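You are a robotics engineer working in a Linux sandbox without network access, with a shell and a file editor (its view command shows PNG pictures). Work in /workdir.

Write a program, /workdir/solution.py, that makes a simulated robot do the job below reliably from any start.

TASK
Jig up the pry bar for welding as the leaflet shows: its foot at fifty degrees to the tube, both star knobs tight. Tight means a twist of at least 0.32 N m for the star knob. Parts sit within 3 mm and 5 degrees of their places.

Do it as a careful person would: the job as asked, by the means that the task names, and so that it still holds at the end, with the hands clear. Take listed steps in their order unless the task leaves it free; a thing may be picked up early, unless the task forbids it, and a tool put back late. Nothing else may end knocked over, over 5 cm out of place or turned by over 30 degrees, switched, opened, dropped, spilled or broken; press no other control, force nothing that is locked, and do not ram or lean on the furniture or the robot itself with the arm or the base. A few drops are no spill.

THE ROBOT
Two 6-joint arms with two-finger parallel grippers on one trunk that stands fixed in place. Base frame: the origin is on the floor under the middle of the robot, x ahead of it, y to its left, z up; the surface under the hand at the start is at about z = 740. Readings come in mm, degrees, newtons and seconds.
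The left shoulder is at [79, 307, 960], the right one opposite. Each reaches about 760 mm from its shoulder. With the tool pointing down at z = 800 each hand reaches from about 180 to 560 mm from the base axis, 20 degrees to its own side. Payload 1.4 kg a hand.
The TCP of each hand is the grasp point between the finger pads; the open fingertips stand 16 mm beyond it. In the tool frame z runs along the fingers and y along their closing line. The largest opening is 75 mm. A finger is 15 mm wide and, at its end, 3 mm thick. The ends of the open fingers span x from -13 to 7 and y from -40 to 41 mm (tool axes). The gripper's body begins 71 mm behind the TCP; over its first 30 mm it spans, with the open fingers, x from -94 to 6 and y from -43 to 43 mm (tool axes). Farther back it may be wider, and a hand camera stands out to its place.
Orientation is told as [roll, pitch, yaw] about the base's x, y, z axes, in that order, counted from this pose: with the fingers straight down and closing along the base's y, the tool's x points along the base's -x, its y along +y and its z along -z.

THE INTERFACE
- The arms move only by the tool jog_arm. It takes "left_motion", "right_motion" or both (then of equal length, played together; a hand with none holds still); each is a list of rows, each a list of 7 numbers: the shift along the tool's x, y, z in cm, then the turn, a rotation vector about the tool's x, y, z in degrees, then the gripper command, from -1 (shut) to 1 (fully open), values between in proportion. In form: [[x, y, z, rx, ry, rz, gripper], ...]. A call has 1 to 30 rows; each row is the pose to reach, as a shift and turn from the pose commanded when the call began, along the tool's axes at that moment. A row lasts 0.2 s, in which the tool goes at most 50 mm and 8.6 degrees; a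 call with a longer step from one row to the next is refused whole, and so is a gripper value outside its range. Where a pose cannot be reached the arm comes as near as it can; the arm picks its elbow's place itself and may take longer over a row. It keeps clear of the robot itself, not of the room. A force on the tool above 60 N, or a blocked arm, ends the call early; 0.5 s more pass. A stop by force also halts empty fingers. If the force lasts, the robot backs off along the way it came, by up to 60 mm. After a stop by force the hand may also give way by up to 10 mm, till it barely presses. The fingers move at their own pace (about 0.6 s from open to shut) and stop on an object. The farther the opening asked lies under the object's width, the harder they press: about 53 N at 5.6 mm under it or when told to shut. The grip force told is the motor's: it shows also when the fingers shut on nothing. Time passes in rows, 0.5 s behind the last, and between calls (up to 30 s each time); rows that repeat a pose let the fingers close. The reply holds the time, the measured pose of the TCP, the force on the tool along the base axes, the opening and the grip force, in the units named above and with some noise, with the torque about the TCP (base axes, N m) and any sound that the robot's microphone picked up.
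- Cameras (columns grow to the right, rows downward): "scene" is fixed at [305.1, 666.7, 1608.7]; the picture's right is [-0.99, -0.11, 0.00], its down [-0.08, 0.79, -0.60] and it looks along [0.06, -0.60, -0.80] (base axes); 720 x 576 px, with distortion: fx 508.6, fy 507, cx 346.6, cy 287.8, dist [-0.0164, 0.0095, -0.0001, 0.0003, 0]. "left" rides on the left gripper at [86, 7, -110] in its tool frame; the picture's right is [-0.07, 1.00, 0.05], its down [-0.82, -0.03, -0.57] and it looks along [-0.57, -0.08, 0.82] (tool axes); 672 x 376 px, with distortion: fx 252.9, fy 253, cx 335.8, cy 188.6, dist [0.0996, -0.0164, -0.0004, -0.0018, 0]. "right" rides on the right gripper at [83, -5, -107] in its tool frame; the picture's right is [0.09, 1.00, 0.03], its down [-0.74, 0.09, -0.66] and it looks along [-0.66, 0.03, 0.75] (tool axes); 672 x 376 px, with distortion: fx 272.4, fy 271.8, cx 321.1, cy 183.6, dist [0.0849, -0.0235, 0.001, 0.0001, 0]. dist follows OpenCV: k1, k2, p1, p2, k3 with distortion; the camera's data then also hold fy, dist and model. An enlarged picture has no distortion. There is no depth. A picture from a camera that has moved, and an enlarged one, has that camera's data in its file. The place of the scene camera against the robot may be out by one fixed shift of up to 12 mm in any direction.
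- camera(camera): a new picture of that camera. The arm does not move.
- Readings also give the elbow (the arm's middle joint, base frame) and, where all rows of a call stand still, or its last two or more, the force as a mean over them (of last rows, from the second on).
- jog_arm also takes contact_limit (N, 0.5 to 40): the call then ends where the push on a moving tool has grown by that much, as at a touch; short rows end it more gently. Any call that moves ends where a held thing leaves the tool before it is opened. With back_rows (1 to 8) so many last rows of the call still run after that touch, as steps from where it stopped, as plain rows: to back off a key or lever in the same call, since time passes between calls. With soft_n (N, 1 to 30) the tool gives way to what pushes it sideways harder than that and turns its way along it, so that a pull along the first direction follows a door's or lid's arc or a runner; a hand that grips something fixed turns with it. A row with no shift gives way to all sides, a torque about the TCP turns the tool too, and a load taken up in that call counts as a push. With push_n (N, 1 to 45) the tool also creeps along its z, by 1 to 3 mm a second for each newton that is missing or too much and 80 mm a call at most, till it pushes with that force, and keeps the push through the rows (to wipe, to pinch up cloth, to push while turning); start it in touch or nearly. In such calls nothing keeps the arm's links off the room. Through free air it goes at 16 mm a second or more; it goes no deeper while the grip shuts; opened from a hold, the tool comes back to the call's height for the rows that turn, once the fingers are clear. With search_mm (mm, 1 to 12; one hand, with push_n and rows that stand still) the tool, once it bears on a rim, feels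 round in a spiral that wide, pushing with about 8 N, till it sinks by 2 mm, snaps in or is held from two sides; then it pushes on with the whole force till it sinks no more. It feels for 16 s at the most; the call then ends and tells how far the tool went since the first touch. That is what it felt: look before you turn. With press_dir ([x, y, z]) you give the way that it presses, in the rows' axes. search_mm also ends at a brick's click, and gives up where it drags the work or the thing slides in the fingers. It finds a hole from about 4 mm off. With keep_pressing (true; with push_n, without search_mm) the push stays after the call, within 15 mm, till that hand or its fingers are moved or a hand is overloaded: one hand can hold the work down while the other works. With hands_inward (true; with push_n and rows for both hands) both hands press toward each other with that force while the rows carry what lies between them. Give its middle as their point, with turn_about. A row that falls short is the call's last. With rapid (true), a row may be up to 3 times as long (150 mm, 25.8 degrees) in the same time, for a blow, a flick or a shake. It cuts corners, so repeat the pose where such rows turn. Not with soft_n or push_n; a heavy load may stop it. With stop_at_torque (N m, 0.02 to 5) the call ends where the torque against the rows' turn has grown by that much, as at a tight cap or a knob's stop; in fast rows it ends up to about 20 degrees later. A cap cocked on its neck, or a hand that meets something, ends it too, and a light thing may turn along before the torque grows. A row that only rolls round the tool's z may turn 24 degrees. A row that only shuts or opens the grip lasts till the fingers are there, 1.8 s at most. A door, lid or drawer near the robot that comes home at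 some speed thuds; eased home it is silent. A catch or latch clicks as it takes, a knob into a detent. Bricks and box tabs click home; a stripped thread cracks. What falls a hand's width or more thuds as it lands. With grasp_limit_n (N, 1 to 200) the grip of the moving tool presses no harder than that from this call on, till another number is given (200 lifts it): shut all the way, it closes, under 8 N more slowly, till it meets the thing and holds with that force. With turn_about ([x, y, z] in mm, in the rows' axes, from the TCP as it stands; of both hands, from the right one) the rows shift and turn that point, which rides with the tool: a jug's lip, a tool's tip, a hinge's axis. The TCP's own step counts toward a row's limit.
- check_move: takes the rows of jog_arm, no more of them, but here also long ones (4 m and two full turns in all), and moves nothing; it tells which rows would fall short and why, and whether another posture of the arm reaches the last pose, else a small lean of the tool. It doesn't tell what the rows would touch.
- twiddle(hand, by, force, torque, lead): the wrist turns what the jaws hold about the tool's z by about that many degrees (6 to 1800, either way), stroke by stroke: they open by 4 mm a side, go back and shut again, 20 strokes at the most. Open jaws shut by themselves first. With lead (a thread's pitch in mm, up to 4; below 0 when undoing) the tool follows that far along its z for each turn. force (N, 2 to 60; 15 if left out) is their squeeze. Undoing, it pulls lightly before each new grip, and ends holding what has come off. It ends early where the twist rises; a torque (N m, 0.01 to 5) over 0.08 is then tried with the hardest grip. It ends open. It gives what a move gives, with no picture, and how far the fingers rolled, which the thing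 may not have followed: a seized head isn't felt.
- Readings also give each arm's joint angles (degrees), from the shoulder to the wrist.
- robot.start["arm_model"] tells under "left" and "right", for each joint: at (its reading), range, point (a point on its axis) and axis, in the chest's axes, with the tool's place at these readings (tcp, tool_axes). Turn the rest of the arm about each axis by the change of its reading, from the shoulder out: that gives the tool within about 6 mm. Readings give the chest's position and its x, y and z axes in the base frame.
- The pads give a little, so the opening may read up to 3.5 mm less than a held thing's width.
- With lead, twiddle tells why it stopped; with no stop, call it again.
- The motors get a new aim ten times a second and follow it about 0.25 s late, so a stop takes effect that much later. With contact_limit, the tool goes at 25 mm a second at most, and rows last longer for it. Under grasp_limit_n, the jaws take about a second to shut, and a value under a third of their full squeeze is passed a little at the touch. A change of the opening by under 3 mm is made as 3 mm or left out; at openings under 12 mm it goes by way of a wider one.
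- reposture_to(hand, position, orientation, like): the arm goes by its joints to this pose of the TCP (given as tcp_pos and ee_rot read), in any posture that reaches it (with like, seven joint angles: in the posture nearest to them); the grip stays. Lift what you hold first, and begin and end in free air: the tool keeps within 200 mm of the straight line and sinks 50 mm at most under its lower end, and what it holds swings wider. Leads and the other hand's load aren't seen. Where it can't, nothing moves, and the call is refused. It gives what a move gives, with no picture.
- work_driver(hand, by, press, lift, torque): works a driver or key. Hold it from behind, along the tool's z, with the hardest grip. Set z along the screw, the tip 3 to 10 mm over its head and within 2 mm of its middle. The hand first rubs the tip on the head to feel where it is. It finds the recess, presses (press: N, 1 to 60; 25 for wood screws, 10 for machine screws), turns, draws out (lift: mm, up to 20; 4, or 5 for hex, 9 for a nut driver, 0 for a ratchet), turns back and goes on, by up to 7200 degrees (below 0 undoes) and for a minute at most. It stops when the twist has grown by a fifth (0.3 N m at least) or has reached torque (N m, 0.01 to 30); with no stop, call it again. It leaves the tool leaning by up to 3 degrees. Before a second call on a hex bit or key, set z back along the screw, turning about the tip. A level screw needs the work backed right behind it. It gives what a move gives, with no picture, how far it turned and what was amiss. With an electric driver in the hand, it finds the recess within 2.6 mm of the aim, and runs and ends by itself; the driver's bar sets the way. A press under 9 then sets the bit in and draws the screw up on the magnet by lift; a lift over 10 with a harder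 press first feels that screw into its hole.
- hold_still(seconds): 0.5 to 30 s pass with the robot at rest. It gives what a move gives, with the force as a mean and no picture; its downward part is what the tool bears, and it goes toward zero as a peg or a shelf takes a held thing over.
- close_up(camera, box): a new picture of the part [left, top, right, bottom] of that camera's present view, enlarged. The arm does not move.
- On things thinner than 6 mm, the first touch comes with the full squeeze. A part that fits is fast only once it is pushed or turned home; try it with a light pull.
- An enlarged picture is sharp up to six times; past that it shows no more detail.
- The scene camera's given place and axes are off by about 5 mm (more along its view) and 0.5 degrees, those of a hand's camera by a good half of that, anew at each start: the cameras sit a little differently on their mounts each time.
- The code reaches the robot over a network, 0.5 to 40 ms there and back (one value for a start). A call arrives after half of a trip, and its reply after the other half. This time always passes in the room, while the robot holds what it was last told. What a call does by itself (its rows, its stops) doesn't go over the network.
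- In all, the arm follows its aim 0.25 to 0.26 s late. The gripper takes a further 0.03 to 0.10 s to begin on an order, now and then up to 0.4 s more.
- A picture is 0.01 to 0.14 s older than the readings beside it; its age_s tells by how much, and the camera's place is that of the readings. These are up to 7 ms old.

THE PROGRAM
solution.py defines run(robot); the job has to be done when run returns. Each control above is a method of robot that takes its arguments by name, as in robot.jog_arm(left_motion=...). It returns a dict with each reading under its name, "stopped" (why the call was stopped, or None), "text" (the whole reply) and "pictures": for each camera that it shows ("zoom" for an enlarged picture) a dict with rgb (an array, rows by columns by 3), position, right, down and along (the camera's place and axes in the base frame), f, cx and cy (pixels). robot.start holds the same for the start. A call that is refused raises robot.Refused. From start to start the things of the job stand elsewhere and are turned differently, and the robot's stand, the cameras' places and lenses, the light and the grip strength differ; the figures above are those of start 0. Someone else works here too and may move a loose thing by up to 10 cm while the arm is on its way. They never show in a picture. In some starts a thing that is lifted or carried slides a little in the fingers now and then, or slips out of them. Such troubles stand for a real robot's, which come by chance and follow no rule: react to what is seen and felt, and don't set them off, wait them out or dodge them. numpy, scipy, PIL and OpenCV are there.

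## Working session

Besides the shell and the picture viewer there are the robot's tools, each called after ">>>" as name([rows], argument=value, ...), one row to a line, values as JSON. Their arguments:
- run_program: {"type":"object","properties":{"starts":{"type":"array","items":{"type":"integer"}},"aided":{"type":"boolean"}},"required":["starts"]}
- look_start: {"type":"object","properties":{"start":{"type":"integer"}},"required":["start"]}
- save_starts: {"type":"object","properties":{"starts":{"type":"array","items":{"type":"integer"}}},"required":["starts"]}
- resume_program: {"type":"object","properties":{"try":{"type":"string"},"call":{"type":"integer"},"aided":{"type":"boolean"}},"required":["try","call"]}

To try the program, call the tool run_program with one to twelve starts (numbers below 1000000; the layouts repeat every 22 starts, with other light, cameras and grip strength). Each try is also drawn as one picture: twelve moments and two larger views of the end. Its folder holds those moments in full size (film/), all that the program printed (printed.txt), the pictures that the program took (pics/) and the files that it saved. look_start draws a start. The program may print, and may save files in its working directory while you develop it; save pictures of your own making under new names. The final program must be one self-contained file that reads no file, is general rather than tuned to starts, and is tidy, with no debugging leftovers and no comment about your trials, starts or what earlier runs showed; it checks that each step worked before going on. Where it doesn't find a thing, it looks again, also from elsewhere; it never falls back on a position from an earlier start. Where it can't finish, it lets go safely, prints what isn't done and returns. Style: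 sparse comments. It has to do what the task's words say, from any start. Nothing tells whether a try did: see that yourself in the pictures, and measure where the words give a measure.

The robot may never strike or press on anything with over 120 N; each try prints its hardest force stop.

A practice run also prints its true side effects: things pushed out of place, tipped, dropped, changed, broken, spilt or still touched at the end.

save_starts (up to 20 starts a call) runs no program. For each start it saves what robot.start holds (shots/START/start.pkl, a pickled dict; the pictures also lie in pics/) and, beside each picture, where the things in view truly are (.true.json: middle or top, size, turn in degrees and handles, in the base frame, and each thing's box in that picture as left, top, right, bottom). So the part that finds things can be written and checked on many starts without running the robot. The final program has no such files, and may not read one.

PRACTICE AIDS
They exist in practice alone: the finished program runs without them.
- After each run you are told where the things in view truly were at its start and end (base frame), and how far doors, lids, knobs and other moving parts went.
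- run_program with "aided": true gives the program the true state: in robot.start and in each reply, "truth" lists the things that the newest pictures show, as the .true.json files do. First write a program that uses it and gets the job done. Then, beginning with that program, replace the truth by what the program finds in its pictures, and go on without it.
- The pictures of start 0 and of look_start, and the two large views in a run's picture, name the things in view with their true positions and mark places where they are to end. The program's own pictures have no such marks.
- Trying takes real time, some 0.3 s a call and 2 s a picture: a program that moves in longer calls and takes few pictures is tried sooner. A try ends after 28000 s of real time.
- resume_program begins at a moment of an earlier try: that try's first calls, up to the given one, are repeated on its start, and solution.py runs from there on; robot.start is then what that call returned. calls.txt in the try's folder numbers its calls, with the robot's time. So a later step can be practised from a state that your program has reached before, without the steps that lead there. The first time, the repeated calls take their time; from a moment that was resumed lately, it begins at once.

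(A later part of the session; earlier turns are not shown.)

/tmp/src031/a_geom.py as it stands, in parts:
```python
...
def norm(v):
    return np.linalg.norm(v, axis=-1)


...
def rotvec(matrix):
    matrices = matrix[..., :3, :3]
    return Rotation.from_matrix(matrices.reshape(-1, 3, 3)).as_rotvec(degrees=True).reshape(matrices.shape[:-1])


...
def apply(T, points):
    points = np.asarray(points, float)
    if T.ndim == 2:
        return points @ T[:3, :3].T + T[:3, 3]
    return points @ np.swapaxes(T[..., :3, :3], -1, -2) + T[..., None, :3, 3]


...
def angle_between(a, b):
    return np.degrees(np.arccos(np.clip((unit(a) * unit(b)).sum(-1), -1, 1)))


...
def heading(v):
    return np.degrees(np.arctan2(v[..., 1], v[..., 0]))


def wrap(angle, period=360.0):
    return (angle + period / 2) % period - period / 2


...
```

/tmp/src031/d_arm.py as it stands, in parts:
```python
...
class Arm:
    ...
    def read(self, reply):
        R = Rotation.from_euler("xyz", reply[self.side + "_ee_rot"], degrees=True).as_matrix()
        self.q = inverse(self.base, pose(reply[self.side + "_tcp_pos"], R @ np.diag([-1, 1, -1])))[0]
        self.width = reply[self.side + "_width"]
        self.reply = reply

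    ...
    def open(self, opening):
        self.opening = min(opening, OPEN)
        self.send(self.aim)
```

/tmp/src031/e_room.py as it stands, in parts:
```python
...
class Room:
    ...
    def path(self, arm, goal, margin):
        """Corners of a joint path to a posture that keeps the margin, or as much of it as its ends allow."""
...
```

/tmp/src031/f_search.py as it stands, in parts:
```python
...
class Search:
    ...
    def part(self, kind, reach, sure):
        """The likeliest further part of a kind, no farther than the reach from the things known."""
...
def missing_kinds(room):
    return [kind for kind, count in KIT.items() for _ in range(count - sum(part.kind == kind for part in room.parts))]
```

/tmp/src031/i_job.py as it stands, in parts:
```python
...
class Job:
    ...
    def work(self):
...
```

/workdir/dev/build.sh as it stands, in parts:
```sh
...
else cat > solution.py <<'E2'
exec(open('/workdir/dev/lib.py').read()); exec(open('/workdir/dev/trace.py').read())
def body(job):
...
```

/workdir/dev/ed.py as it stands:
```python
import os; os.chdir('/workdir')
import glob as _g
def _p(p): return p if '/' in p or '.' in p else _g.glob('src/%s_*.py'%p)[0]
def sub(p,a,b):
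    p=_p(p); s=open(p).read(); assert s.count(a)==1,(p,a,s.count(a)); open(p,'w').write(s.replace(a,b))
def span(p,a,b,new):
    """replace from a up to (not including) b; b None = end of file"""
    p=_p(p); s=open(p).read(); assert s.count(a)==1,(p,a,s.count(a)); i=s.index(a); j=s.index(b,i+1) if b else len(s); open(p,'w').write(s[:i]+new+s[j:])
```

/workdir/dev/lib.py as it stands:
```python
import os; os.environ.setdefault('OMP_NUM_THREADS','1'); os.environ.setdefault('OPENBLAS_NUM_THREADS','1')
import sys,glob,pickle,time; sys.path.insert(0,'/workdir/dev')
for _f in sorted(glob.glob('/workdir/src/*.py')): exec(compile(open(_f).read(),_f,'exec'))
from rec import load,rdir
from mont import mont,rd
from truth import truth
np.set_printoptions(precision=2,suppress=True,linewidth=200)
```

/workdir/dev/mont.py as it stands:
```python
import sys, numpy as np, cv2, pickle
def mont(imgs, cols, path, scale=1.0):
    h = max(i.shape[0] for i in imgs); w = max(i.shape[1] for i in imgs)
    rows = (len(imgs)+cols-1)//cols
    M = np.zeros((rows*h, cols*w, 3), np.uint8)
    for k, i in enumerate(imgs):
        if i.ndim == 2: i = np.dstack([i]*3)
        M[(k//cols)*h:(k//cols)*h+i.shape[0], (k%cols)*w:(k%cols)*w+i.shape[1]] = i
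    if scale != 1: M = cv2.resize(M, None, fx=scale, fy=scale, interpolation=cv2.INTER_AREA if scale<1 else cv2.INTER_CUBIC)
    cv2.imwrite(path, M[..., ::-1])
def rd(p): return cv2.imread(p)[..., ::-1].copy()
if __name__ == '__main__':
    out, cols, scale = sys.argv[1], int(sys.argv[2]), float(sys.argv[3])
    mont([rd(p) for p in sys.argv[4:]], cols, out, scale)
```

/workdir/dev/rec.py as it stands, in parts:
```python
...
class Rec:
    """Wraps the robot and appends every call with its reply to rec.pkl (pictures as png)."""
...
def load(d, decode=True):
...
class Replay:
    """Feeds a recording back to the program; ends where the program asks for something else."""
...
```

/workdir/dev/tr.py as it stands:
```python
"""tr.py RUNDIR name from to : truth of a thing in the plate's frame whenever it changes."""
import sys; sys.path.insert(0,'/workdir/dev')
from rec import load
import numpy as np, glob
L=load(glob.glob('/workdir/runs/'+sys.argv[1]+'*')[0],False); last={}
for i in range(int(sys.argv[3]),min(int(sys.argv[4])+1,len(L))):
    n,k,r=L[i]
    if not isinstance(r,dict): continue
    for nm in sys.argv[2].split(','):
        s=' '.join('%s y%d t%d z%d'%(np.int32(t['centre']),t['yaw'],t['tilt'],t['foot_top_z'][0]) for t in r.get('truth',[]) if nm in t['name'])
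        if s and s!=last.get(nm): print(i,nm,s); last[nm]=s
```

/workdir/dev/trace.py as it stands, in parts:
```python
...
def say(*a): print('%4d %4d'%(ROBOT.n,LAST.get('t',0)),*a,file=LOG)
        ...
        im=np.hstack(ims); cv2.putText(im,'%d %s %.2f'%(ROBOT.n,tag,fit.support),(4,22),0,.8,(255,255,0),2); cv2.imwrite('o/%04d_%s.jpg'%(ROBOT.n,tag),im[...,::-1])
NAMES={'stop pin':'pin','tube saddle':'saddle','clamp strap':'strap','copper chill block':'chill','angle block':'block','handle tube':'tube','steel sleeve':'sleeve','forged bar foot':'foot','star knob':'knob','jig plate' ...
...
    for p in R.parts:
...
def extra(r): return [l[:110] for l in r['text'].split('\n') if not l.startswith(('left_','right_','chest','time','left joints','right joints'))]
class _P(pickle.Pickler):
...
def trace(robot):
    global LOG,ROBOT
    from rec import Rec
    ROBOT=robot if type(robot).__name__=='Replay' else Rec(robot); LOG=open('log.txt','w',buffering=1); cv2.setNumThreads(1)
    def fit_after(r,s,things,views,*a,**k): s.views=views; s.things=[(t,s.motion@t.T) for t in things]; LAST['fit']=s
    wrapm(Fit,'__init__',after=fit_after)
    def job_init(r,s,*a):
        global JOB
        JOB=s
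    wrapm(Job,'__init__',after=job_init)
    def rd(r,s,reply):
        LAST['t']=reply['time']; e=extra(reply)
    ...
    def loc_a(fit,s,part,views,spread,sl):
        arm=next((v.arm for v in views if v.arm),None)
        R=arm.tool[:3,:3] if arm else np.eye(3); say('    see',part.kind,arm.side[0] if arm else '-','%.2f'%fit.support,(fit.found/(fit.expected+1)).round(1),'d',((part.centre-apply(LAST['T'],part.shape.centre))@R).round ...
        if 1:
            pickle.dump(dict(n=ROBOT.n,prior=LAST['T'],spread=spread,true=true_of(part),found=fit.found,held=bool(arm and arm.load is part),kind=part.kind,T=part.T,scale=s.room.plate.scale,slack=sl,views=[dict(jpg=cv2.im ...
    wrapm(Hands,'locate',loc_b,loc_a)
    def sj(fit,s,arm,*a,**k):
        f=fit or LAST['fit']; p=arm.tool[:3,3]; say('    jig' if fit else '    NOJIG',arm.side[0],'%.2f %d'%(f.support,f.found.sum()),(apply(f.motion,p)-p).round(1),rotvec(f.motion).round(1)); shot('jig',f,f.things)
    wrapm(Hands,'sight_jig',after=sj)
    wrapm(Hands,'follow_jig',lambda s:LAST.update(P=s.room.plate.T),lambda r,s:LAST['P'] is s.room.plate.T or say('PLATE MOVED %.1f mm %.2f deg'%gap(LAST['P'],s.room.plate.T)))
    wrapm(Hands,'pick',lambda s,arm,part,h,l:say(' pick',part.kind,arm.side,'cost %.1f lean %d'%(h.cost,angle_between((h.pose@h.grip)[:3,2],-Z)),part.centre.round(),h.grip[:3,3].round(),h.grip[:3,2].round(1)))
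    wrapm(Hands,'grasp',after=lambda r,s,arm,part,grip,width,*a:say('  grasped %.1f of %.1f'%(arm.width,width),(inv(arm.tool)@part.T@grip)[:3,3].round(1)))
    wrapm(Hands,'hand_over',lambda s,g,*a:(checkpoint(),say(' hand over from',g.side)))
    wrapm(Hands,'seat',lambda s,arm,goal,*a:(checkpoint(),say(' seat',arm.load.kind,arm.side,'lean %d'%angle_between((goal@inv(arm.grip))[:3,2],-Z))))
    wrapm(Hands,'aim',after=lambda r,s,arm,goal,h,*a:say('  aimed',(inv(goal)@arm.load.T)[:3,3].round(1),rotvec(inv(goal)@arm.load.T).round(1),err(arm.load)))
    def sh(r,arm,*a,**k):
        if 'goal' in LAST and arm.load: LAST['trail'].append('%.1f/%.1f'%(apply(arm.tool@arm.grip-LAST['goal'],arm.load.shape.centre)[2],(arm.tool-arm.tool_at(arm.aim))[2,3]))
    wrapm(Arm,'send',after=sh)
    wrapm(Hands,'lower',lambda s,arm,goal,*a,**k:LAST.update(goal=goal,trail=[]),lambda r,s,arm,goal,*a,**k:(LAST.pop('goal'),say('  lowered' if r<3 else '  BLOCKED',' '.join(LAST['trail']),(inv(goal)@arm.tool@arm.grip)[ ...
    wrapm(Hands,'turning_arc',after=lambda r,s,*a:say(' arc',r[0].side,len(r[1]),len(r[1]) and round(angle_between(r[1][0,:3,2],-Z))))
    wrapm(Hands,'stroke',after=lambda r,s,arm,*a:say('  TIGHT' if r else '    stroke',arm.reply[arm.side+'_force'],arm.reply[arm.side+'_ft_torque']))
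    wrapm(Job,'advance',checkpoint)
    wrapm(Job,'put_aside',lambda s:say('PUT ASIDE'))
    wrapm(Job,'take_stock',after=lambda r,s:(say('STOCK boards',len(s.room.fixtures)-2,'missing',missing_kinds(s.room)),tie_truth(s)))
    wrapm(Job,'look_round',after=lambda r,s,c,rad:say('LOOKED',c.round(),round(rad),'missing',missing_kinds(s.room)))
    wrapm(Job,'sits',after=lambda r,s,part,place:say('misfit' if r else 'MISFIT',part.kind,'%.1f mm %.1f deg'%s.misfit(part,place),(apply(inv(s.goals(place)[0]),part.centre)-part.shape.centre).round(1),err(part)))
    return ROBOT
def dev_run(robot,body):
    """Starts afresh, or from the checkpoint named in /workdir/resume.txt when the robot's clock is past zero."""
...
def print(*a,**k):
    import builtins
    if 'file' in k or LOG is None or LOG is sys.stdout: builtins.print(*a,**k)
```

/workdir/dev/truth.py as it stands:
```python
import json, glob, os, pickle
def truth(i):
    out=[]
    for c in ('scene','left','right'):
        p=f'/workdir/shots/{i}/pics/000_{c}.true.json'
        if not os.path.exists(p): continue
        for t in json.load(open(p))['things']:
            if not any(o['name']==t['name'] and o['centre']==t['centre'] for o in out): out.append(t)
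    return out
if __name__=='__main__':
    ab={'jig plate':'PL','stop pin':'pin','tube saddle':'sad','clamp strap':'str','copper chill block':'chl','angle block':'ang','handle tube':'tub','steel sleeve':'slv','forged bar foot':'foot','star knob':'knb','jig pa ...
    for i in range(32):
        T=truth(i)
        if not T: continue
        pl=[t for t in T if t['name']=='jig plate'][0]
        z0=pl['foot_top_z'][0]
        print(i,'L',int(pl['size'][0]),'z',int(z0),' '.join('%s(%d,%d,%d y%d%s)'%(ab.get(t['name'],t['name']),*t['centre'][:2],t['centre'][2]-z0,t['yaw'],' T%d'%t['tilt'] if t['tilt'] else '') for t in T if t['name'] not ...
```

```bash
cd /workdir && cp -r src /tmp/src031 && python3 - <<'EOF'
exec(open('dev/ed.py').read())
sub('dev/trace.py',"def extra(r):",'''NAMES={'stop pin':'pin','tube saddle':'saddle','clamp strap':'strap','copper chill block':'chill','angle block':'block','handle tube':'tube','steel sleeve':'sleeve','forged bar foot':'foot','star knob':'knob','jig plate':'plate'}
def mid(p,T=None): return apply(p.T if T is None else T,(p.shape.corners.min(0)+p.shape.corners.max(0))/2)
def start_truth(): return [dict(t,kind=NAMES.get(t['name'])) for t in ROBOT.start.get('truth',[])]
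def tie_truth(job):
    """the similarity that takes true places into the program's frame"""
    R=job.room; T=start_truth(); pl=[t for t in T if t['kind']=='plate']
    if not pl or hasattr(job,'tie'): return
    s=pl[0]['size'][0]/400; o=np.r_[pl[0]['centre'][:2],pl[0]['foot_top_z'][0]+PLATE_TOP*s]; O=R.plate.T[:3,3].copy(); k=R.plate.scale/s; d=[]
    for p in R.parts:
        c=[np.array(t['centre'])-o for t in T if t['kind']==p.kind]
        if c: c=min(c,key=lambda c:norm(c-mid(p)+O)); d.append(wrap(heading(mid(p)-O)-heading(c)))
    job.tie=(o,O,k*rot(np.median(d)*Z)); say('tie scale %.3f yaw %.1f'%(k,np.median(d)),(O-o).round())
def true_of(part):
    if not hasattr(JOB,'tie') or not hasattr(ROBOT,'start') or not isinstance(vars(ROBOT).get('last'),dict): return None
    o,O,M=JOB.tie; c=[dict(t,c=O+M@(t['centre']-o)) for t in ROBOT.last.get('truth',[]) if NAMES.get(t['name'])==part.kind]
    return min(c,key=lambda t:norm(t['c']-mid(part))) if c else None
def err(part,T=None):
    t=true_of(part); T=part.T if T is None else T
    return '' if t is None else 'E%s t%d/%d'%(((mid(part,T)-t['c'])@(JOB.room.plate.T[:3,:3] if part.kind!='foot' else T[:3,:3])).round(1),round(angle_between(T[:3,2],Z)),t['tilt'])
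def extra(r):''')
sub('dev/trace.py',"'sc %.1f'%norm(fit.shifts[-1]));","'sc %.1f'%norm(fit.shifts[-1]),'L' if sl>1 else 'S',err(part));")
sub('dev/trace.py',"        if len(views)==2 and fit.found.min()>30:\n            pickle.dump(dict(kind=part.kind,","        if 1:\n            pickle.dump(dict(n=ROBOT.n,prior=LAST['T'],spread=spread,true=true_of(part),found=fit.found,held=bool(arm and arm.load is part),kind=part.kind,")
sub('dev/trace.py',"cy=v.middle[1]+.5,T=v.T,","cy=v.middle[1]+.5,T=v.T,arm=bool(v.arm),")
sub('dev/trace.py',"rotvec(inv(goal)@arm.load.T).round(1)))","rotvec(inv(goal)@arm.load.T).round(1),err(arm.load)))")
sub('dev/trace.py',"after=lambda r,s:say('STOCK boards',len(s.room.fixtures)-2,'missing',missing_kinds(s.room)))","after=lambda r,s:(say('STOCK boards',len(s.room.fixtures)-2,'missing',missing_kinds(s.room)),tie_truth(s)))")
sub('dev/trace.py',"-part.shape.centre).round(1)))\n    return ROBOT","-part.shape.centre).round(1),err(part)))\n    return ROBOT")
sub('dev/trace.py',"    ROBOT=Rec(robot);","    ROBOT=robot if type(robot).__name__=='Replay' else Rec(robot);")
EOF
cat > dev/replay.py <<'EOF'
"""replay.py RUNDIR [stop]: runs the sources on a recording, in /tmp/rp/RUNDIR."""
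exec(open('/workdir/dev/lib.py').read()); exec(open('/workdir/dev/trace.py').read())
from rec import Replay,End
d=glob.glob('/workdir/runs/'+sys.argv[1]+'*')[0]; w='/tmp/rp/'+os.path.basename(d); os.system('rm -rf %s; mkdir -p %s'%(w,w)); os.chdir(w)
try: dev_run(Replay(d,int(sys.argv[2]) if len(sys.argv)>2 else 10**9),lambda job:job.work())
except End as e: say('REPLAY',e)
EOF
(python3 dev/replay.py 031_start47 760; python3 dev/replay.py 031_start53 ) > /tmp/a.out 2>&1 &
(python3 dev/replay.py 031_start52 760; python3 dev/replay.py 031_start48 700 ) > /tmp/b.out 2>&1 &
wait; cat /tmp/a.out /tmp/b.out; tail -qn1 /tmp/rp/*/log.txt; grep -h tie /tmp/rp/*/log.txt; for f in /tmp/rp/*/log.txt; do echo $f; grep -E 'seat|aimed' $f | sed 's/  */ /g' | awk '/seat/{k=$4" "$5" "$7; next}{print k, $0}' | sed 's/aimed.*E/E/' | head -18; done
```

```text
 760  832 REPLAY end at 760
 700  729 REPLAY end at 700
 760  857 REPLAY end at 760
1045 1420 END cpu 176 mem 974 14 2
  93  163 tie scale 1.002 yaw -0.0 [-11.  21.   2.]
  97  181 tie scale 1.003 yaw 0.4 [-7. -3. -8.]
 106  232 tie scale 1.000 yaw -0.2 [ 4. -3. -3.]
  94  163 tie scale 1.001 yaw -0.1 [-12.  13.  11.]
/tmp/rp/031_start47/log.txt
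saddle left 0  123 214 E[-0.3 1. -0.5] t0/0
saddle left 15  162 249 E[-0.1 -0.1 0.4] t0/0
chill right 12  205 285 E[-0.1 -0.3 0.1] t0/1
pin right 15  281 396 E[ 0.3 0.4 -0.3] t1/1
pin left 0  322 439 E[0.1 0.2 0.3] t0/1
pin right 1  379 493 E[0. 0.7 0.6] t1/1
block right 14  415 521 E[-0.6 1.1 0.1] t1/0
tube left 15  455 556 E[-1.1 -0.1 1.1] t0/1
sleeve left 1  499 590 E[-0.2 0.1 0.1] t0/1
foot left 0  538 621 E[0.2 0.2 0.2] t0/0
foot right 30  598 682 E[-0.9 -0.2 1.4] t0/4
foot right 30  620 699 E[-1.8 0.1 0.8] t0/2
foot right 30  643 718 E[-1.6 0.2 3.7] t0/3
foot right 30  666 736 E[-1.5 -0.7 4.7] t0/3
foot right 30  685 751 E[-1.1 -0.4 5.4] t0/4
foot right 34  713 774 E[-0.2 -0.2 4.9] t1/5
foot right 34  741 796 E[ 0.1 -1.3 6.5] t1/2
/tmp/rp/031_start48/log.txt
saddle left 30  139 239 E[-0. 0.5 0.2] t0/0
saddle right 45  177 269 E[0.5 0.3 1.1] t0/0
chill right 30  218 297 E[ 1.6 -0.9 0.9] t0/1
pin right 1  258 333 E[ 0.8 -0.5 -0.6] t0/0
pin right 0  307 384 E[1.3 0.5 0.8] t0/0
pin right 59  351 420 E[0.2 0.2 0.5] t0/0
block right 29  396 452 E[0.4 0.8 0.3] t0/1
tube left 14  443 492 E[-1.1 0. 2. ] t1/3
sleeve left 1  496 553 E[-0.4 0.6 1.5] t0/1
foot left 14  536 585 E[ 0.2 -0.3 1.3] t0/0
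foot right 27  600 641 E[ 0.6 -1.3 -0.1] t0/6
foot right 27  624 661 E[ 0.2 -1.5 -0.4] t0/5
foot right 27  642 677 E[ 0.6 -1.9 -1. ] t0/4
foot right 27  666 696 E[ 0.1 -1.1 0.9] t0/9
foot right 27  685 713 E[-0.6 -2.2 0.4] t0/10
/tmp/rp/031_start52/log.txt
saddle right 0  140 257 E[ 2.6 -2.5 -4.4] t0/1
saddle right 14  176 287 E[-0.1 -0.5 0.1] t0/1
saddle right 14  198 304 E[ 0. -0.8 0.4] t0/1
chill right 1  239 335 E[ 0.2 -0.4 -0. ] t0/1
pin right 0  277 371 E[-0.2 -0.9 -0.2] t0/0
pin left 0  336 427 E[-1.6 0.1 0.7] t0/1
pin left 14  440 557 E[ 0. -0.7 1. ] t0/1
block right 0  518 642 E[-0.2 0.3 0.3] t0/1
tube left 0  602 729 E[-0.2 -0.4 1.4] t0/1
sleeve left 0  654 767 E[1.2 1.6 3.6] t1/2
foot left 14  699 804 E[-0.3 0. 1.3] t0/0
foot left 14  727 827 E[-0.5 1.6 3.6] t0/0
foot left 14  746 843 E[-0.6 0. 1.9] t0/1
/tmp/rp/031_start53/log.txt
saddle left 30  175 293 E[ 0.5 -0.1 1.9] t0/0
saddle left 14  272 409 E[-0. -0.3 0.2] t0/0
chill right 29  363 534 E[-3.5 4.9 6.1] t1/1
pin right 0  400 569 E[0.7 0.6 0.2] t0/1
pin right 0  440 602 E[0.1 0.5 0.4] t0/0
pin left 14  477 646 E[ 0.6 0.4 -1.2] t1/1
block right 29  526 688 E[ 0.1 -2.3 -2.9] t0/1
tube left 15  565 720 E[-1.1 -0.7 -0.8] t0/1
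sleeve left 1  605 759 E[0. 0. 0.7] t0/1
foot left 14  650 795 E[0.2 0.5 1. ] t0/1
strap right 59  708 857 E[-1.2 0.9 2.2] t0/0
strap left 1  808 963 E[ 0.2 0.1 -0.3] t0/0
knob left 0  850 999 E[-0.4 -0.4 -0.6] t0/1
knob left 30  894 1033 E[-0.7 -0.8 -0.5] t0/0
```

```bash
cd /workdir && python3 dev/tr.py 031_start47 'foot,handle' 538 556 | tr '\n' ';'; echo; python3 dev/tr.py 031_start48 'foot,handle' 536 556| tr '\n' ';'; echo; awk '$1>=340 && $1<=378' /tmp/rp/031_start53/log.txt | sed 's/  */ /g' | cut -c1-170; awk '$1>=120 && $1<=152' /tmp/rp/031_start52/log.txt | sed 's/  */ /g' | cut -c1-170; awk '$1>=575 && $1<=607' /tmp/rp/031_start48/log.txt | sed 's/  */ /g' | cut -c1-170
```

```text
538 foot [383  58 827] y-48 t0 z806;538 handle [390 212 788] y-98 t0 z778;539 foot [383  57 824] y-48 t0 z803;540 foot [383  57 821] y-48 t0 z799;541 foot [383  57 819] y-48 t0 z798;542 foot [381  58 816] y-48 t0 z794;542 handle [390 211 791] y-98 t3 z774;543 foot [381  57 813] y-48 t1 z790;543 handle [390 210 794] y-98 t6 z771;544 foot [380  57 809] y-48 t2 z786;544 handle [389 209 799] y-98 t11 z764;545 foot [380  56 806] y-48 t2 z783;545 handle [388 209 801] y-98 t14 z761;546 foot [379  56 804] y-48 t3 z780;546 handle [387 208 803] y-97 t15 z759;547 foot [379  56 804] y-48 t2 z780;548 foot [382  56 797] y-48 t2 z773;548 handle [390 210 788] y-97 t0 z778;549 foot [382  56 794] y-48 t2 z771;550 foot [382  57 791] y-48 t2 z768;551 foot [382  56 788] y-48 t2 z765;552 foot [382  56 787] y-48 t1 z764;553 foot [382  57 786] y-48 t1 z764;554 foot [384  55 785] y-48 t0 z764;554 handle [390 211 788] y-97 t0 z778;
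536 foot [509 -23 827] y-37 t0 z806;536 handle [488 124 797] y-87 t0 z788;537 foot [509 -23 823] y-37 t0 z802;538 foot [510 -24 822] y-37 t0 z802;539 foot [509 -24 818] y-37 t0 z797;540 foot [509 -24 815] y-37 t0 z795;541 foot [510 -25 815] y-37 t0 z794;542 foot [510 -25 810] y-37 t1 z790;543 foot [509 -24 805] y-37 t1 z785;544 foot [508 -24 802] y-37 t1 z781;545 foot [509 -24 801] y-37 t1 z781;546 foot [509 -24 798] y-37 t1 z777;547 foot [510 -24 796] y-37 t1 z776;548 foot [511 -25 795] y-37 t1 z774;550 foot [511 -25 794] y-37 t0 z774;
 342 520 see chill r 0.70 [0.8 0.6] d [-0.4 -0.1 -0.3] [-0.4 -0.2 0.3] sc 2.6 L E[-0.7 -0.2 2.7] t2/1
 342 520 seat chill right lean 29
 344 524 jig r 0.85 1684 [ 0.1 0.3 -0.5] [-0.1 -0.4 -0.2]
 346 524 see chill r 0.82 [0.8 0.9] d [ 0.3 -0.3 2. ] [ 0.5 0.1 -0.1] sc 11.6 S E[0.5 0. 0.5] t1/0
 348 526 jig r 0.84 1559 [ 1.1 -0.7 1. ] [ 0.1 0.1 -0.1]
 350 526 see chill r 0.78 [0.8 0.8] d [-0.1 0.2 0.6] [-0.2 -0.1 0.3] sc 2.7 S E[ 0. -0. 0.6] t0/1
 352 527 jig r 0.84 1551 [-1.2 1.6 0.5] [ 0. -0. 0.2]
 354 528 jig r 0.84 1574 [ 1.2 -1.3 0.1] [ 0. 0. -0.1]
 356 529 jig r 0.84 1560 [-0.3 0.2 -0.6] [-0. 0. 0.]
 358 530 jig r 0.84 1548 [-0.4 0.3 0. ] [-0. -0. 0.]
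 360 531 jig r 0.84 1529 [-0.6 0.8 -0.1] [0. 0. 0.1]
 362 533 jig r 0.84 1554 [-0.5 0.1 -0.7] [-0.1 0.1 0. ]
 363 534 aimed [-0.8 -2.8 17.3] [-0.8 -0. -0.3] E[-3.5 4.9 6.1] t1/1
 369 541 lowered 12.2/-0.1 10.4/1.5 6.1/-2.8 4.3/-1.1 1.4/-0.5 1.0/-0.1 [-0.6 -0.1 1. ] [-4.7, -5.6, -1.2]
 372 544 jig r 0.83 1631 [-0. 0.1 0.8] [ 0.1 -0.1 -0. ]
 374 544 see chill r 0.73 [0.7 0.8] d [1.1 0.1 0.8] [ 0.4 1.5 -1. ] sc 2.9 S E[ 0.2 0. -0.4] t1/0
 374 544 misfit chill 0.4 mm 1.1 deg [ 0.3 -0.2 -0.2] E[ 0.2 0. -0.4] t1/0
 375 544 pick pin right cost 0.8 lean 0 [ 512. -113. 769.] [-0. -0. 20.] [ 0. 0. -1.]
 121 247 jig r 0.92 1228 [ 0.4 -1. 0.4] [ 0.2 -0.3 -0.1]
 123 247 see saddle r 0.75 [0.7 0.8] d [ 0. -0.3 0.2] [-0.3 -0.2 -0.1] sc 1.3 S E[-0.1 -0.4 0.5] t1/1
 125 249 jig r 0.91 1197 [0.4 0. 0. ] [ 0.1 -0.1 -0. ]
 127 249 see saddle r 0.76 [0.7 0.8] d [ 0. -0.2 -0.1] [ 0.1 -0. 0. ] sc 0.6 S E[-0.3 0.3 1.3] t1/0
 129 250 jig r 0.91 1127 [-0.2 0.1 0.3] [ 0. -0. 0.]
 131 251 jig r 0.90 1158 [-0.9 1.6 0.6] [ 0. -0. 0.2]
 133 252 jig r 0.92 1105 [-0.6 -0.8 -1.3] [-0.1 0. 0.1]
 135 253 jig r 0.91 1116 [0.6 1.2 1.5] [ 0.2 -0.1 -0. ]
 137 255 jig r 0.91 1065 [-1. -0.8 -1. ] [-0.2 0.1 0. ]
 139 256 jig r 0.91 1094 [0.6 0.6 0.9] [ 0.1 -0.1 0. ]
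 140 257 aimed [-1.8 1. 11.3] [ 0.4 0.2 -0.4] E[ 2.6 -2.5 -4.4] t0/1
 145 261 lowered 12.3/-2.2 9.5/-1.5 4.9/-2.7 3.8/-0.2 0.6/-0.5 [-0.5 -0.3 0.6] [-0.3, 0.1, -1.8]
 148 264 jig r 0.89 1226 [ 1.3 -1.3 -1.3] [-0.2 -0. -0.2]
 150 264 see saddle r 0.80 [0.8 0.8] d [-0.1 1. 0.5] [0.8 0.3 0.1] sc 0.3 S E[-0.7 -0.4 0.4] t1/0
 150 264 misfit saddle 0.7 mm 1.0 deg [-0.5 0.4 0.1] E[-0.7 -0.4 0.4] t1/0
 151 264 pick saddle right cost 0.8 lean 15 [ 461. -285. 771.] [-0. -3. 20.] [-0. 0.3 -1. ]
 575 627 see foot r 0.85 [0.9 0.9] d [0.5 1.3 0.9] [-1.3 0.2 -0.6] sc 1.7 L E[ 1.8 -2.6 -0.2] t2/0
 580 631 grasped 20.0 of 22.7 [-1.9 0.4 0.5]
 584 633 see foot r 0.82 [0.8 0. ] d [-0.5 0.6 0.8] [-1.7 2.9 -1.4] sc 0.0 L E[ 1.9 -2.2 1. ] t4/2
 584 633 seat foot right lean 27
 586 634 jig r 0.72 1180 [ 0.8 -1.6 0. ] [ 0.4 -0.3 -0.2]
 588 634 see foot r 0.81 [0.8 0. ] d [-0.8 -0.1 -0.7] [-0.1 -0.2 0.2] sc 0.0 S E[-0.6 -2. 0.7] t3/5
 590 636 jig r 0.73 1161 [-0.7 -0.5 -0.1] [-0.1 -0.1 0. ]
 592 636 see foot r 0.81 [0.8 0. ] d [-0.2 0.4 1.1] [-0. 0.9 -0.3] sc 0.0 S E[-0. -1.6 0.6] t0/6
 594 637 jig r 0.74 1192 [ 0.4 -0.6 -1. ] [-0. 0.1 -0.1]
 596 639 jig r 0.74 1130 [-0.5 0.8 0.5] [ 0. -0. 0.1]
 598 640 jig r 0.69 1168 [-0.2 0.4 -0.2] [-0. 0.1 0.1]
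 600 641 jig r 0.74 1180 [-0.4 -0.3 0.1] [-0. -0.2 -0.1]
 600 641 aimed [ 0.5 0.4 36.3] [-0.1 -0. -0.1] E[ 0.6 -1.3 -0.1] t0/6
 607 652 BLOCKED 33.8/-5.9 28.8/-7.3 28.1/-4.5 25.1/-4.0 23.9/-1.7 22.5/-3.1 22.7/-2.9 [ 5.6 -0.2 21.2] [2.1, 3.0, -1.0]
```

```bash
cd /workdir && python3 - <<'EOF'
import cv2,numpy as np
a=cv2.imread('runs/031_start47/o/0567_foot.jpg'); b=cv2.imread('runs/031_start48/o/0566_foot.jpg')
w=max(a.shape[1],b.shape[1]); pad=lambda i:np.pad(i,((0,0),(0,w-i.shape[1]),(0,0)))
cv2.imwrite('/tmp/v.png',np.vstack([pad(a),pad(b)])[:,:1814])
EOF
grep -il place shots/0/pics/*.json start0/pics/*.json; python3 -c "
import json;d=json.load(open('shots/0/pics/000_scene.true.json'));print(d.keys());print([ (t['name'],t['size']) for t in d['things']])"
```

```text
dict_keys(['time_s', 'things'])
[('jig plate', [375.0, 187.0, 79.0]), ('stop pin', [19.0, 19.0, 42.0]), ('stop pin', [19.0, 19.0, 42.0]), ('stop pin', [19.0, 19.0, 42.0]), ('tube saddle', [26.0, 52.0, 37.0]), ('clamp strap', [21.0, 92.0, 49.0]), ('tube saddle', [26.0, 52.0, 37.0]), ('clamp strap', [21.0, 92.0, 49.0]), ('copper chill block', [30.0, 30.0, 25.0]), ('angle block', [84.0, 38.0, 36.0]), ('handle tube', [278.0, 37.0, 19.0]), ('steel sleeve', [19.0, 19.0, 32.0]), ('forged bar foot', [118.0, 22.0, 41.0]), ('star knob', [36.0, 36.0, 20.0]), ('star knob', [36.0, 36.0, 20.0]), ('jig parts board', [197.0, 300.0, 50.0])]
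```

View /tmp/v.png

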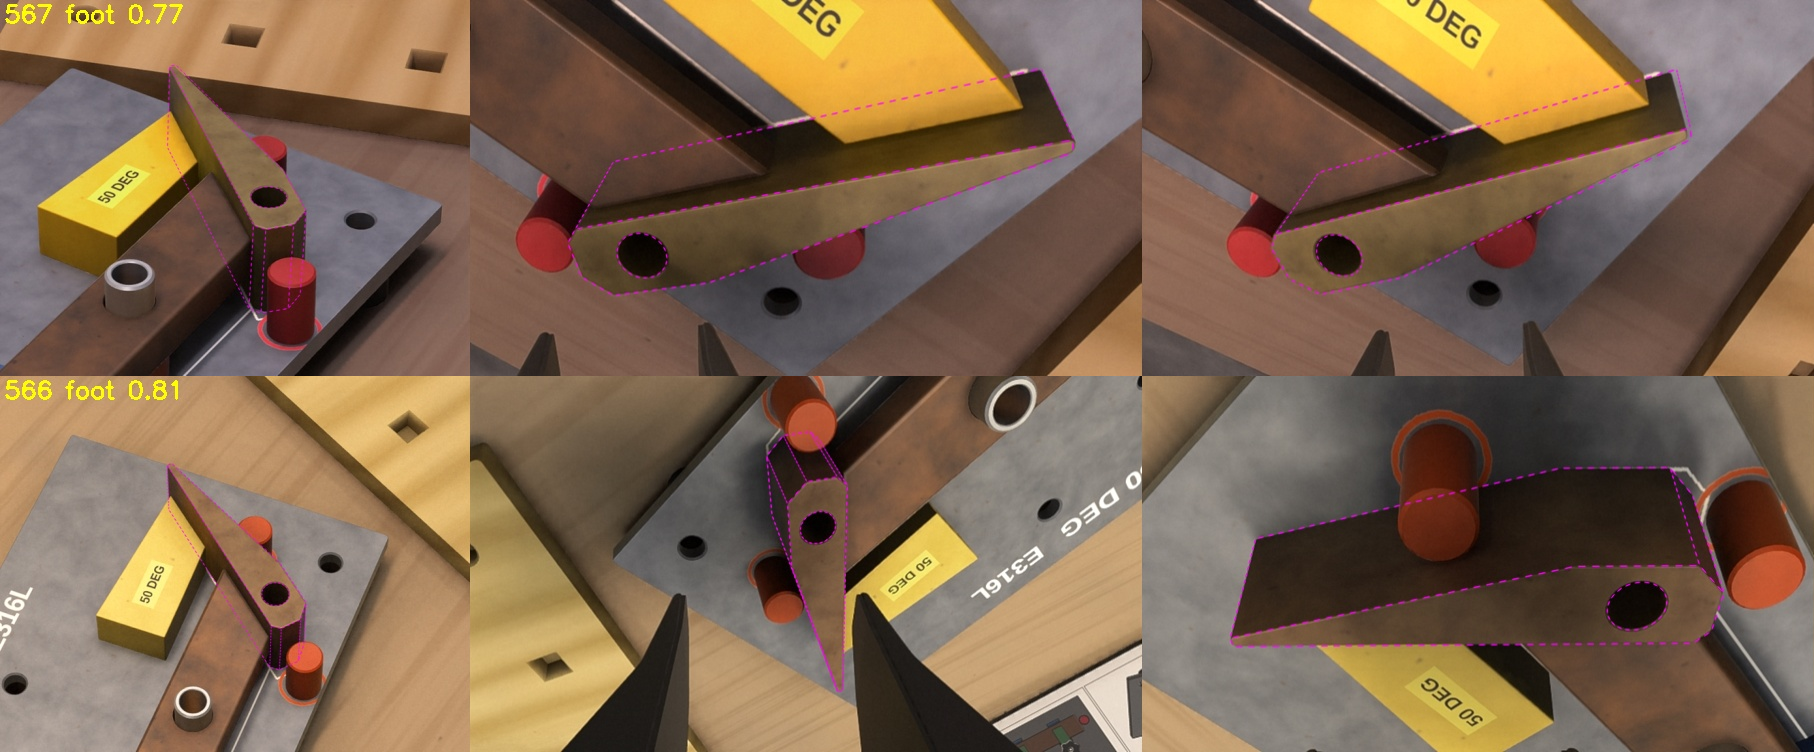

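```bash
cd /workdir && grep -h -i 'misfit tube' /tmp/rp/*/log.txt | cut -c1-120; grep -h 'pick foot' /tmp/rp/*/log.txt | cut -c1-150; python3 - <<'EOF'
import cv2,numpy as np
a=[cv2.imread('runs/031_start%s.jpg'%n)[:,:672] for n in ('48/o/0592_foot','48/o/0678_foot','47/o/0594_foot','47/o/0536_foot') if cv2.imread('runs/031_start%s.jpg'%n) is not None]
while len(a)<4: a.append(a[0]*0)
cv2.imwrite('/tmp/v.png',np.vstack([np.hstack(a[:2]),np.hstack(a[2:])]))
EOF
```

```text
 470  568 misfit tube 1.4 mm 0.9 deg [1.4 0.  0. ] E[-0.9 -0.1  0.9] t1/0
 459  507 MISFIT tube 2.7 mm 1.1 deg [-2.   0.1  1.8] E[-1.6 -0.2  2.3] t1/0
 471  524 misfit tube 0.5 mm 0.6 deg [ 0.4  0.3 -0.2] E[ 0.7 -0.   0.3] t1/0
 616  739 misfit tube 0.8 mm 0.8 deg [-0.4 -0.7  0.1] E[-0.1 -0.   0.8] t1/0
 582  736 misfit tube 0.8 mm 0.7 deg [-0.4 -0.7  0.1] E[ 0.   0.3 -0.2] t1/0
 513  601  pick foot left cost 3.2 lean 0 [327. 497. 774.] [ 50. -10.  50.] [ 0.  0. -1.]
 568  655  pick foot right cost 2.9 lean 30 [374.  76. 788.] [60. -9. 49.] [ 0.5  0.1 -0.9]
 509  563  pick foot left cost 4.1 lean 14 [509. 447. 774.] [ 25. -11.  48.] [ 0.3  0.  -1. ]
 567  620  pick foot right cost 3.3 lean 30 [505. -29. 787.] [57. -8. 47.] [ 0.5  0.1 -0.9]
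 667  776  pick foot left cost 4.3 lean 14 [405. 277. 774.] [ 27. -12.  50.] [ 0.3  0.  -1. ]
 620  770  pick foot left cost 3.6 lean 14 [419. 410. 774.] [ 47. -10.  50.] [ 0.3  0.  -1. ][ WARN:0@0.013] global loadsave.cpp:275 findDecoder imread_('runs/031_start48/o/0678_foot.jpg'): can't open/read file: check file path/integrity
```

View /tmp/v.png

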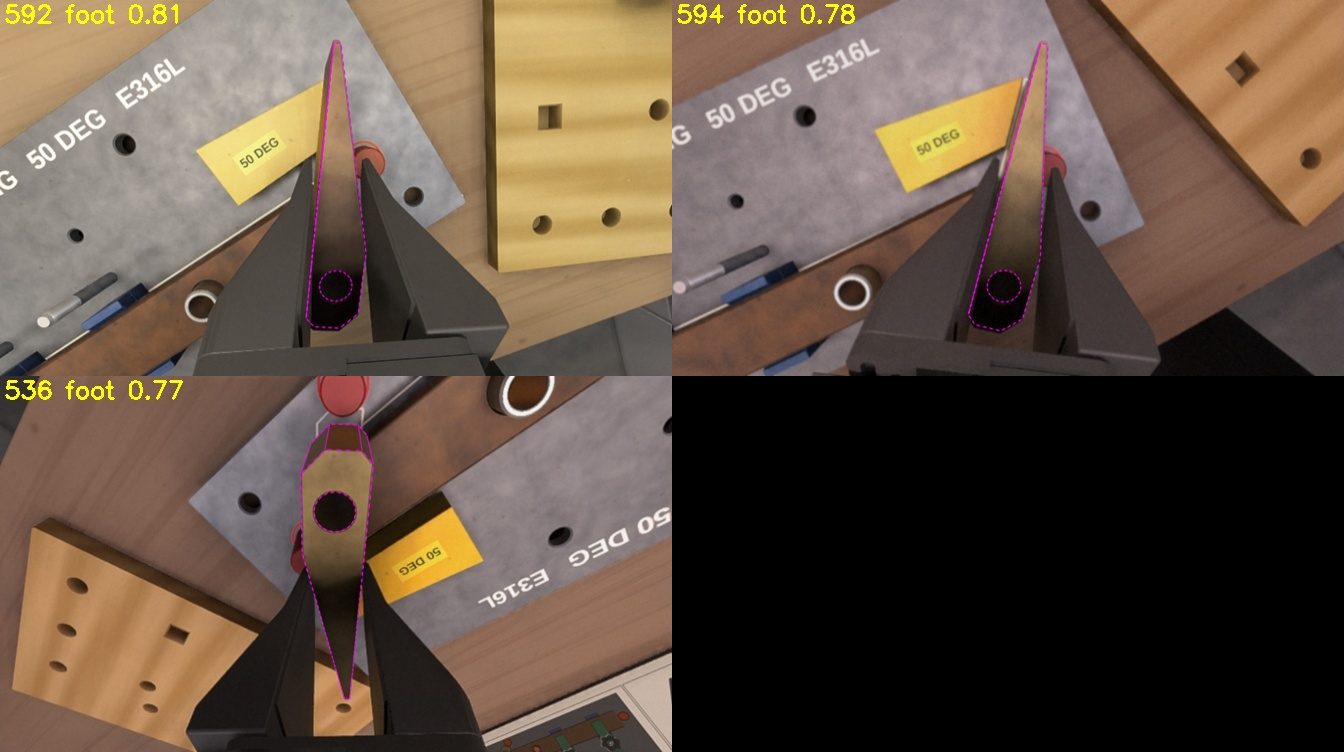

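```bash
cd /workdir && python3 - <<'EOF'
import sys; sys.path.insert(0,'dev')
from rec import load
import numpy as np
np.set_printoptions(precision=2,suppress=True,linewidth=200)
def show(run,name,a,b,side):
    L=load('runs/'+run,False)
    for i in range(a,b):
        n,k,r=L[i]
        if n!='jog_arm': continue
        t=[t for t in r['truth'] if name in t['name']][0]; m=np.array(k[side+'_motion'])
        print(i,len(m),m[-1,[0,1,2,6]],r[side+'_tcp_pos'],r[side+'_force'],r[side+'_width'],np.int32(t['centre']),t['yaw'],t['tilt'])
show('031_start47','handle',459,468,'left'); show('031_start47','foot',551,556,'left'); show('031_start48','handle',449,457,'left'); show('031_start53','handle',570,580,'left'); show('031_start53','foot',660,666,'left')
EOF
```

```text
459 2 [ 0.07 -0.01  0.34 -1.  ] [387.4, 194.9, 798.9] [-1.1, 0.5, -1.9] 38.6 [390 210 797] -98.0 1
460 2 [ 0.07 -0.01  0.34 -1.  ] [387.1, 194.6, 795.6] [1.4, -0.4, -2.4] 38.6 [390 210 794] -98.0 1
461 2 [ 0.08 -0.01  0.34 -1.  ] [386.9, 194.8, 792.5] [0.1, 0.6, -0.7] 38.6 [389 210 790] -98.0 1
462 2 [ 0.07 -0.    0.33 -1.  ] [386.9, 195.0, 790.3] [1.5, 0.2, 4.9] 38.6 [390 210 788] -98.0 1
463 2 [ 0.15  0.   -0.03 -1.  ] [387.4, 195.8, 790.1] [-2.5, -0.6, 4.0] 38.6 [390 210 788] -98.0 1
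464 2 [ 0.15  0.   -0.03 -1.  ] [387.2, 196.3, 790.2] [3.7, -1.2, 6.8] 38.6 [390 210 788] -98.0 1
465 2 [ 0.15  0.   -0.03 -1.  ] [387.8, 197.8, 790.0] [1.5, -4.1, 6.2] 38.6 [390 211 788] -98.0 1
466 1 [0.   0.   0.   0.28] [387.6, 196.7, 790.4] [-0.2, -1.1, -0.3] 48.6 [390 211 788] -98.0 0
467 4 [-0.33 -0.17 -4.55  0.28] [387.2, 208.4, 832.6] [-0.6, -1.7, -1.7] 48.6 [390 211 788] -98.0 0
551 2 [-0.01 -0.02  0.35 -1.  ] [377.6, 66.1, 819.3] [0.3, 0.4, -2.7] 20.3 [382  56 788] -48.0 2
552 2 [-0.01 -0.01  0.35 -1.  ] [377.6, 66.3, 817.5] [0.0, -0.5, -0.8] 20.3 [382  56 787] -48.0 1
553 2 [ 0.   -0.01  0.14 -1.  ] [377.0, 66.5, 816.6] [0.4, 0.0, -2.0] 20.3 [382  57 786] -48.0 1
554 1 [ 0.    0.    0.   -0.21] [378.2, 65.5, 816.1] [1.7, -1.8, 0.6] 30.4 [384  55 785] -48.0 0
555 4 [-0.27  0.1  -4.5  -0.21] [378.0, 65.8, 859.2] [0.8, 0.2, -2.3] 30.4 [384  55 785] -48.0 0
449 2 [ 0.1  -0.04  0.33 -1.  ] [485.1, 154.9, 809.1] [-6.9, 2.6, 6.5] 36.6 [488 122 799] -87.0 2
450 13 [ 0. -0.  0. -1.] [485.3, 155.0, 808.5] [5.5, -3.2, 5.3] 36.6 [488 123 798] -87.0 2
451 2 [ 0.15  0.   -0.04 -1.  ] [485.0, 154.7, 808.5] [4.9, -2.4, 6.5] 36.6 [488 123 798] -87.0 3
452 2 [ 0.15  0.   -0.04 -1.  ] [485.4, 156.1, 808.5] [2.0, -1.2, 5.7] 36.6 [488 123 798] -87.0 3
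453 2 [ 0.15  0.   -0.04 -1.  ] [485.5, 156.6, 808.4] [-2.8, -1.3, 3.6] 36.6 [488 123 798] -87.0 3
454 2 [ 0.15  0.   -0.04 -1.  ] [485.4, 158.0, 808.4] [2.5, -4.7, 5.9] 36.6 [488 124 798] -87.0 3
455 1 [0.   0.   0.   0.23] [487.2, 158.8, 808.6] [1.0, -1.1, 1.3] 46.6 [488 124 797] -87.0 0
456 4 [-0.13  0.08 -4.68  0.23] [482.6, 172.4, 849.4] [0.7, -1.1, -2.9] 46.6 [488 124 797] -87.0 0
570 2 [ 0.05  0.08  0.35 -1.  ] [467.8, 112.5, 796.0] [-1.4, -0.5, -3.4] 38.5 [469 138 788] -89.0 1
571 2 [ 0.09 -0.    0.34 -1.  ] [468.1, 111.2, 793.8] [0.6, 0.1, -3.0] 38.5 [470 138 787] -89.0 1
572 2 [ 0.06  0.    0.35 -1.  ] [468.8, 111.8, 790.6] [1.3, -1.2, -3.6] 38.5 [470 137 783] -89.0 1
573 2 [ 0.06  0.01  0.23 -1.  ] [467.9, 111.2, 789.5] [-0.1, 1.1, -3.1] 38.5 [470 138 782] -89.0 1
574 2 [-0.15 -0.    0.04 -1.  ] [468.4, 113.1, 787.6] [1.2, -1.2, -4.1] 38.5 [469 138 780] -89.0 1
575 2 [-0.15 -0.    0.04 -1.  ] [468.6, 113.8, 787.7] [5.3, -3.6, -2.3] 38.5 [469 138 780] -89.0 1
576 2 [-0.15 -0.    0.04 -1.  ] [468.6, 114.8, 787.8] [4.3, -4.7, -1.8] 38.5 [469 139 780] -89.0 1
577 2 [-0.15 -0.    0.04 -1.  ] [468.8, 117.2, 787.6] [5.5, -4.0, -2.5] 38.5 [469 142 780] -89.0 1
578 1 [0.   0.   0.   0.28] [468.9, 118.6, 787.9] [0.6, -0.1, -1.4] 48.6 [469 142 780] -89.0 0
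579 4 [ 0.39  0.06 -4.4   0.28] [467.0, 105.6, 828.4] [-3.7, 1.5, -1.9] 48.6 [469 142 780] -89.0 0
660 13 [-0.  0.  0. -1.] [476.4, -13.4, 820.8] [5.6, -4.5, -5.3] 20.9 [487 -15 787] -39.0 1
661 2 [ 0.11  0.    0.33 -1.  ] [476.6, -13.2, 819.3] [-2.4, 2.2, -4.6] 20.9 [487 -15 786] -39.0 1
662 2 [ 0.11 -0.01  0.33 -1.  ] [476.8, -13.3, 815.9] [-5.4, 5.0, -5.5] 20.9 [487 -15 783] -39.0 1
663 2 [ 0.12 -0.02  0.33 -1.  ] [477.3, -14.1, 812.8] [1.1, -1.7, -3.4] 20.9 [488 -15 780] -39.0 1
664 1 [ 0.    0.    0.   -0.19] [480.6, -16.7, 814.8] [-3.9, 2.3, -1.3] 31.0 [488 -15 777] -39.0 0
665 4 [-0.06 -0.06 -4.36 -0.19] [469.6, -9.7, 855.6] [1.0, 0.3, -2.1] 31.0 [488 -15 777] -39.0 0
```

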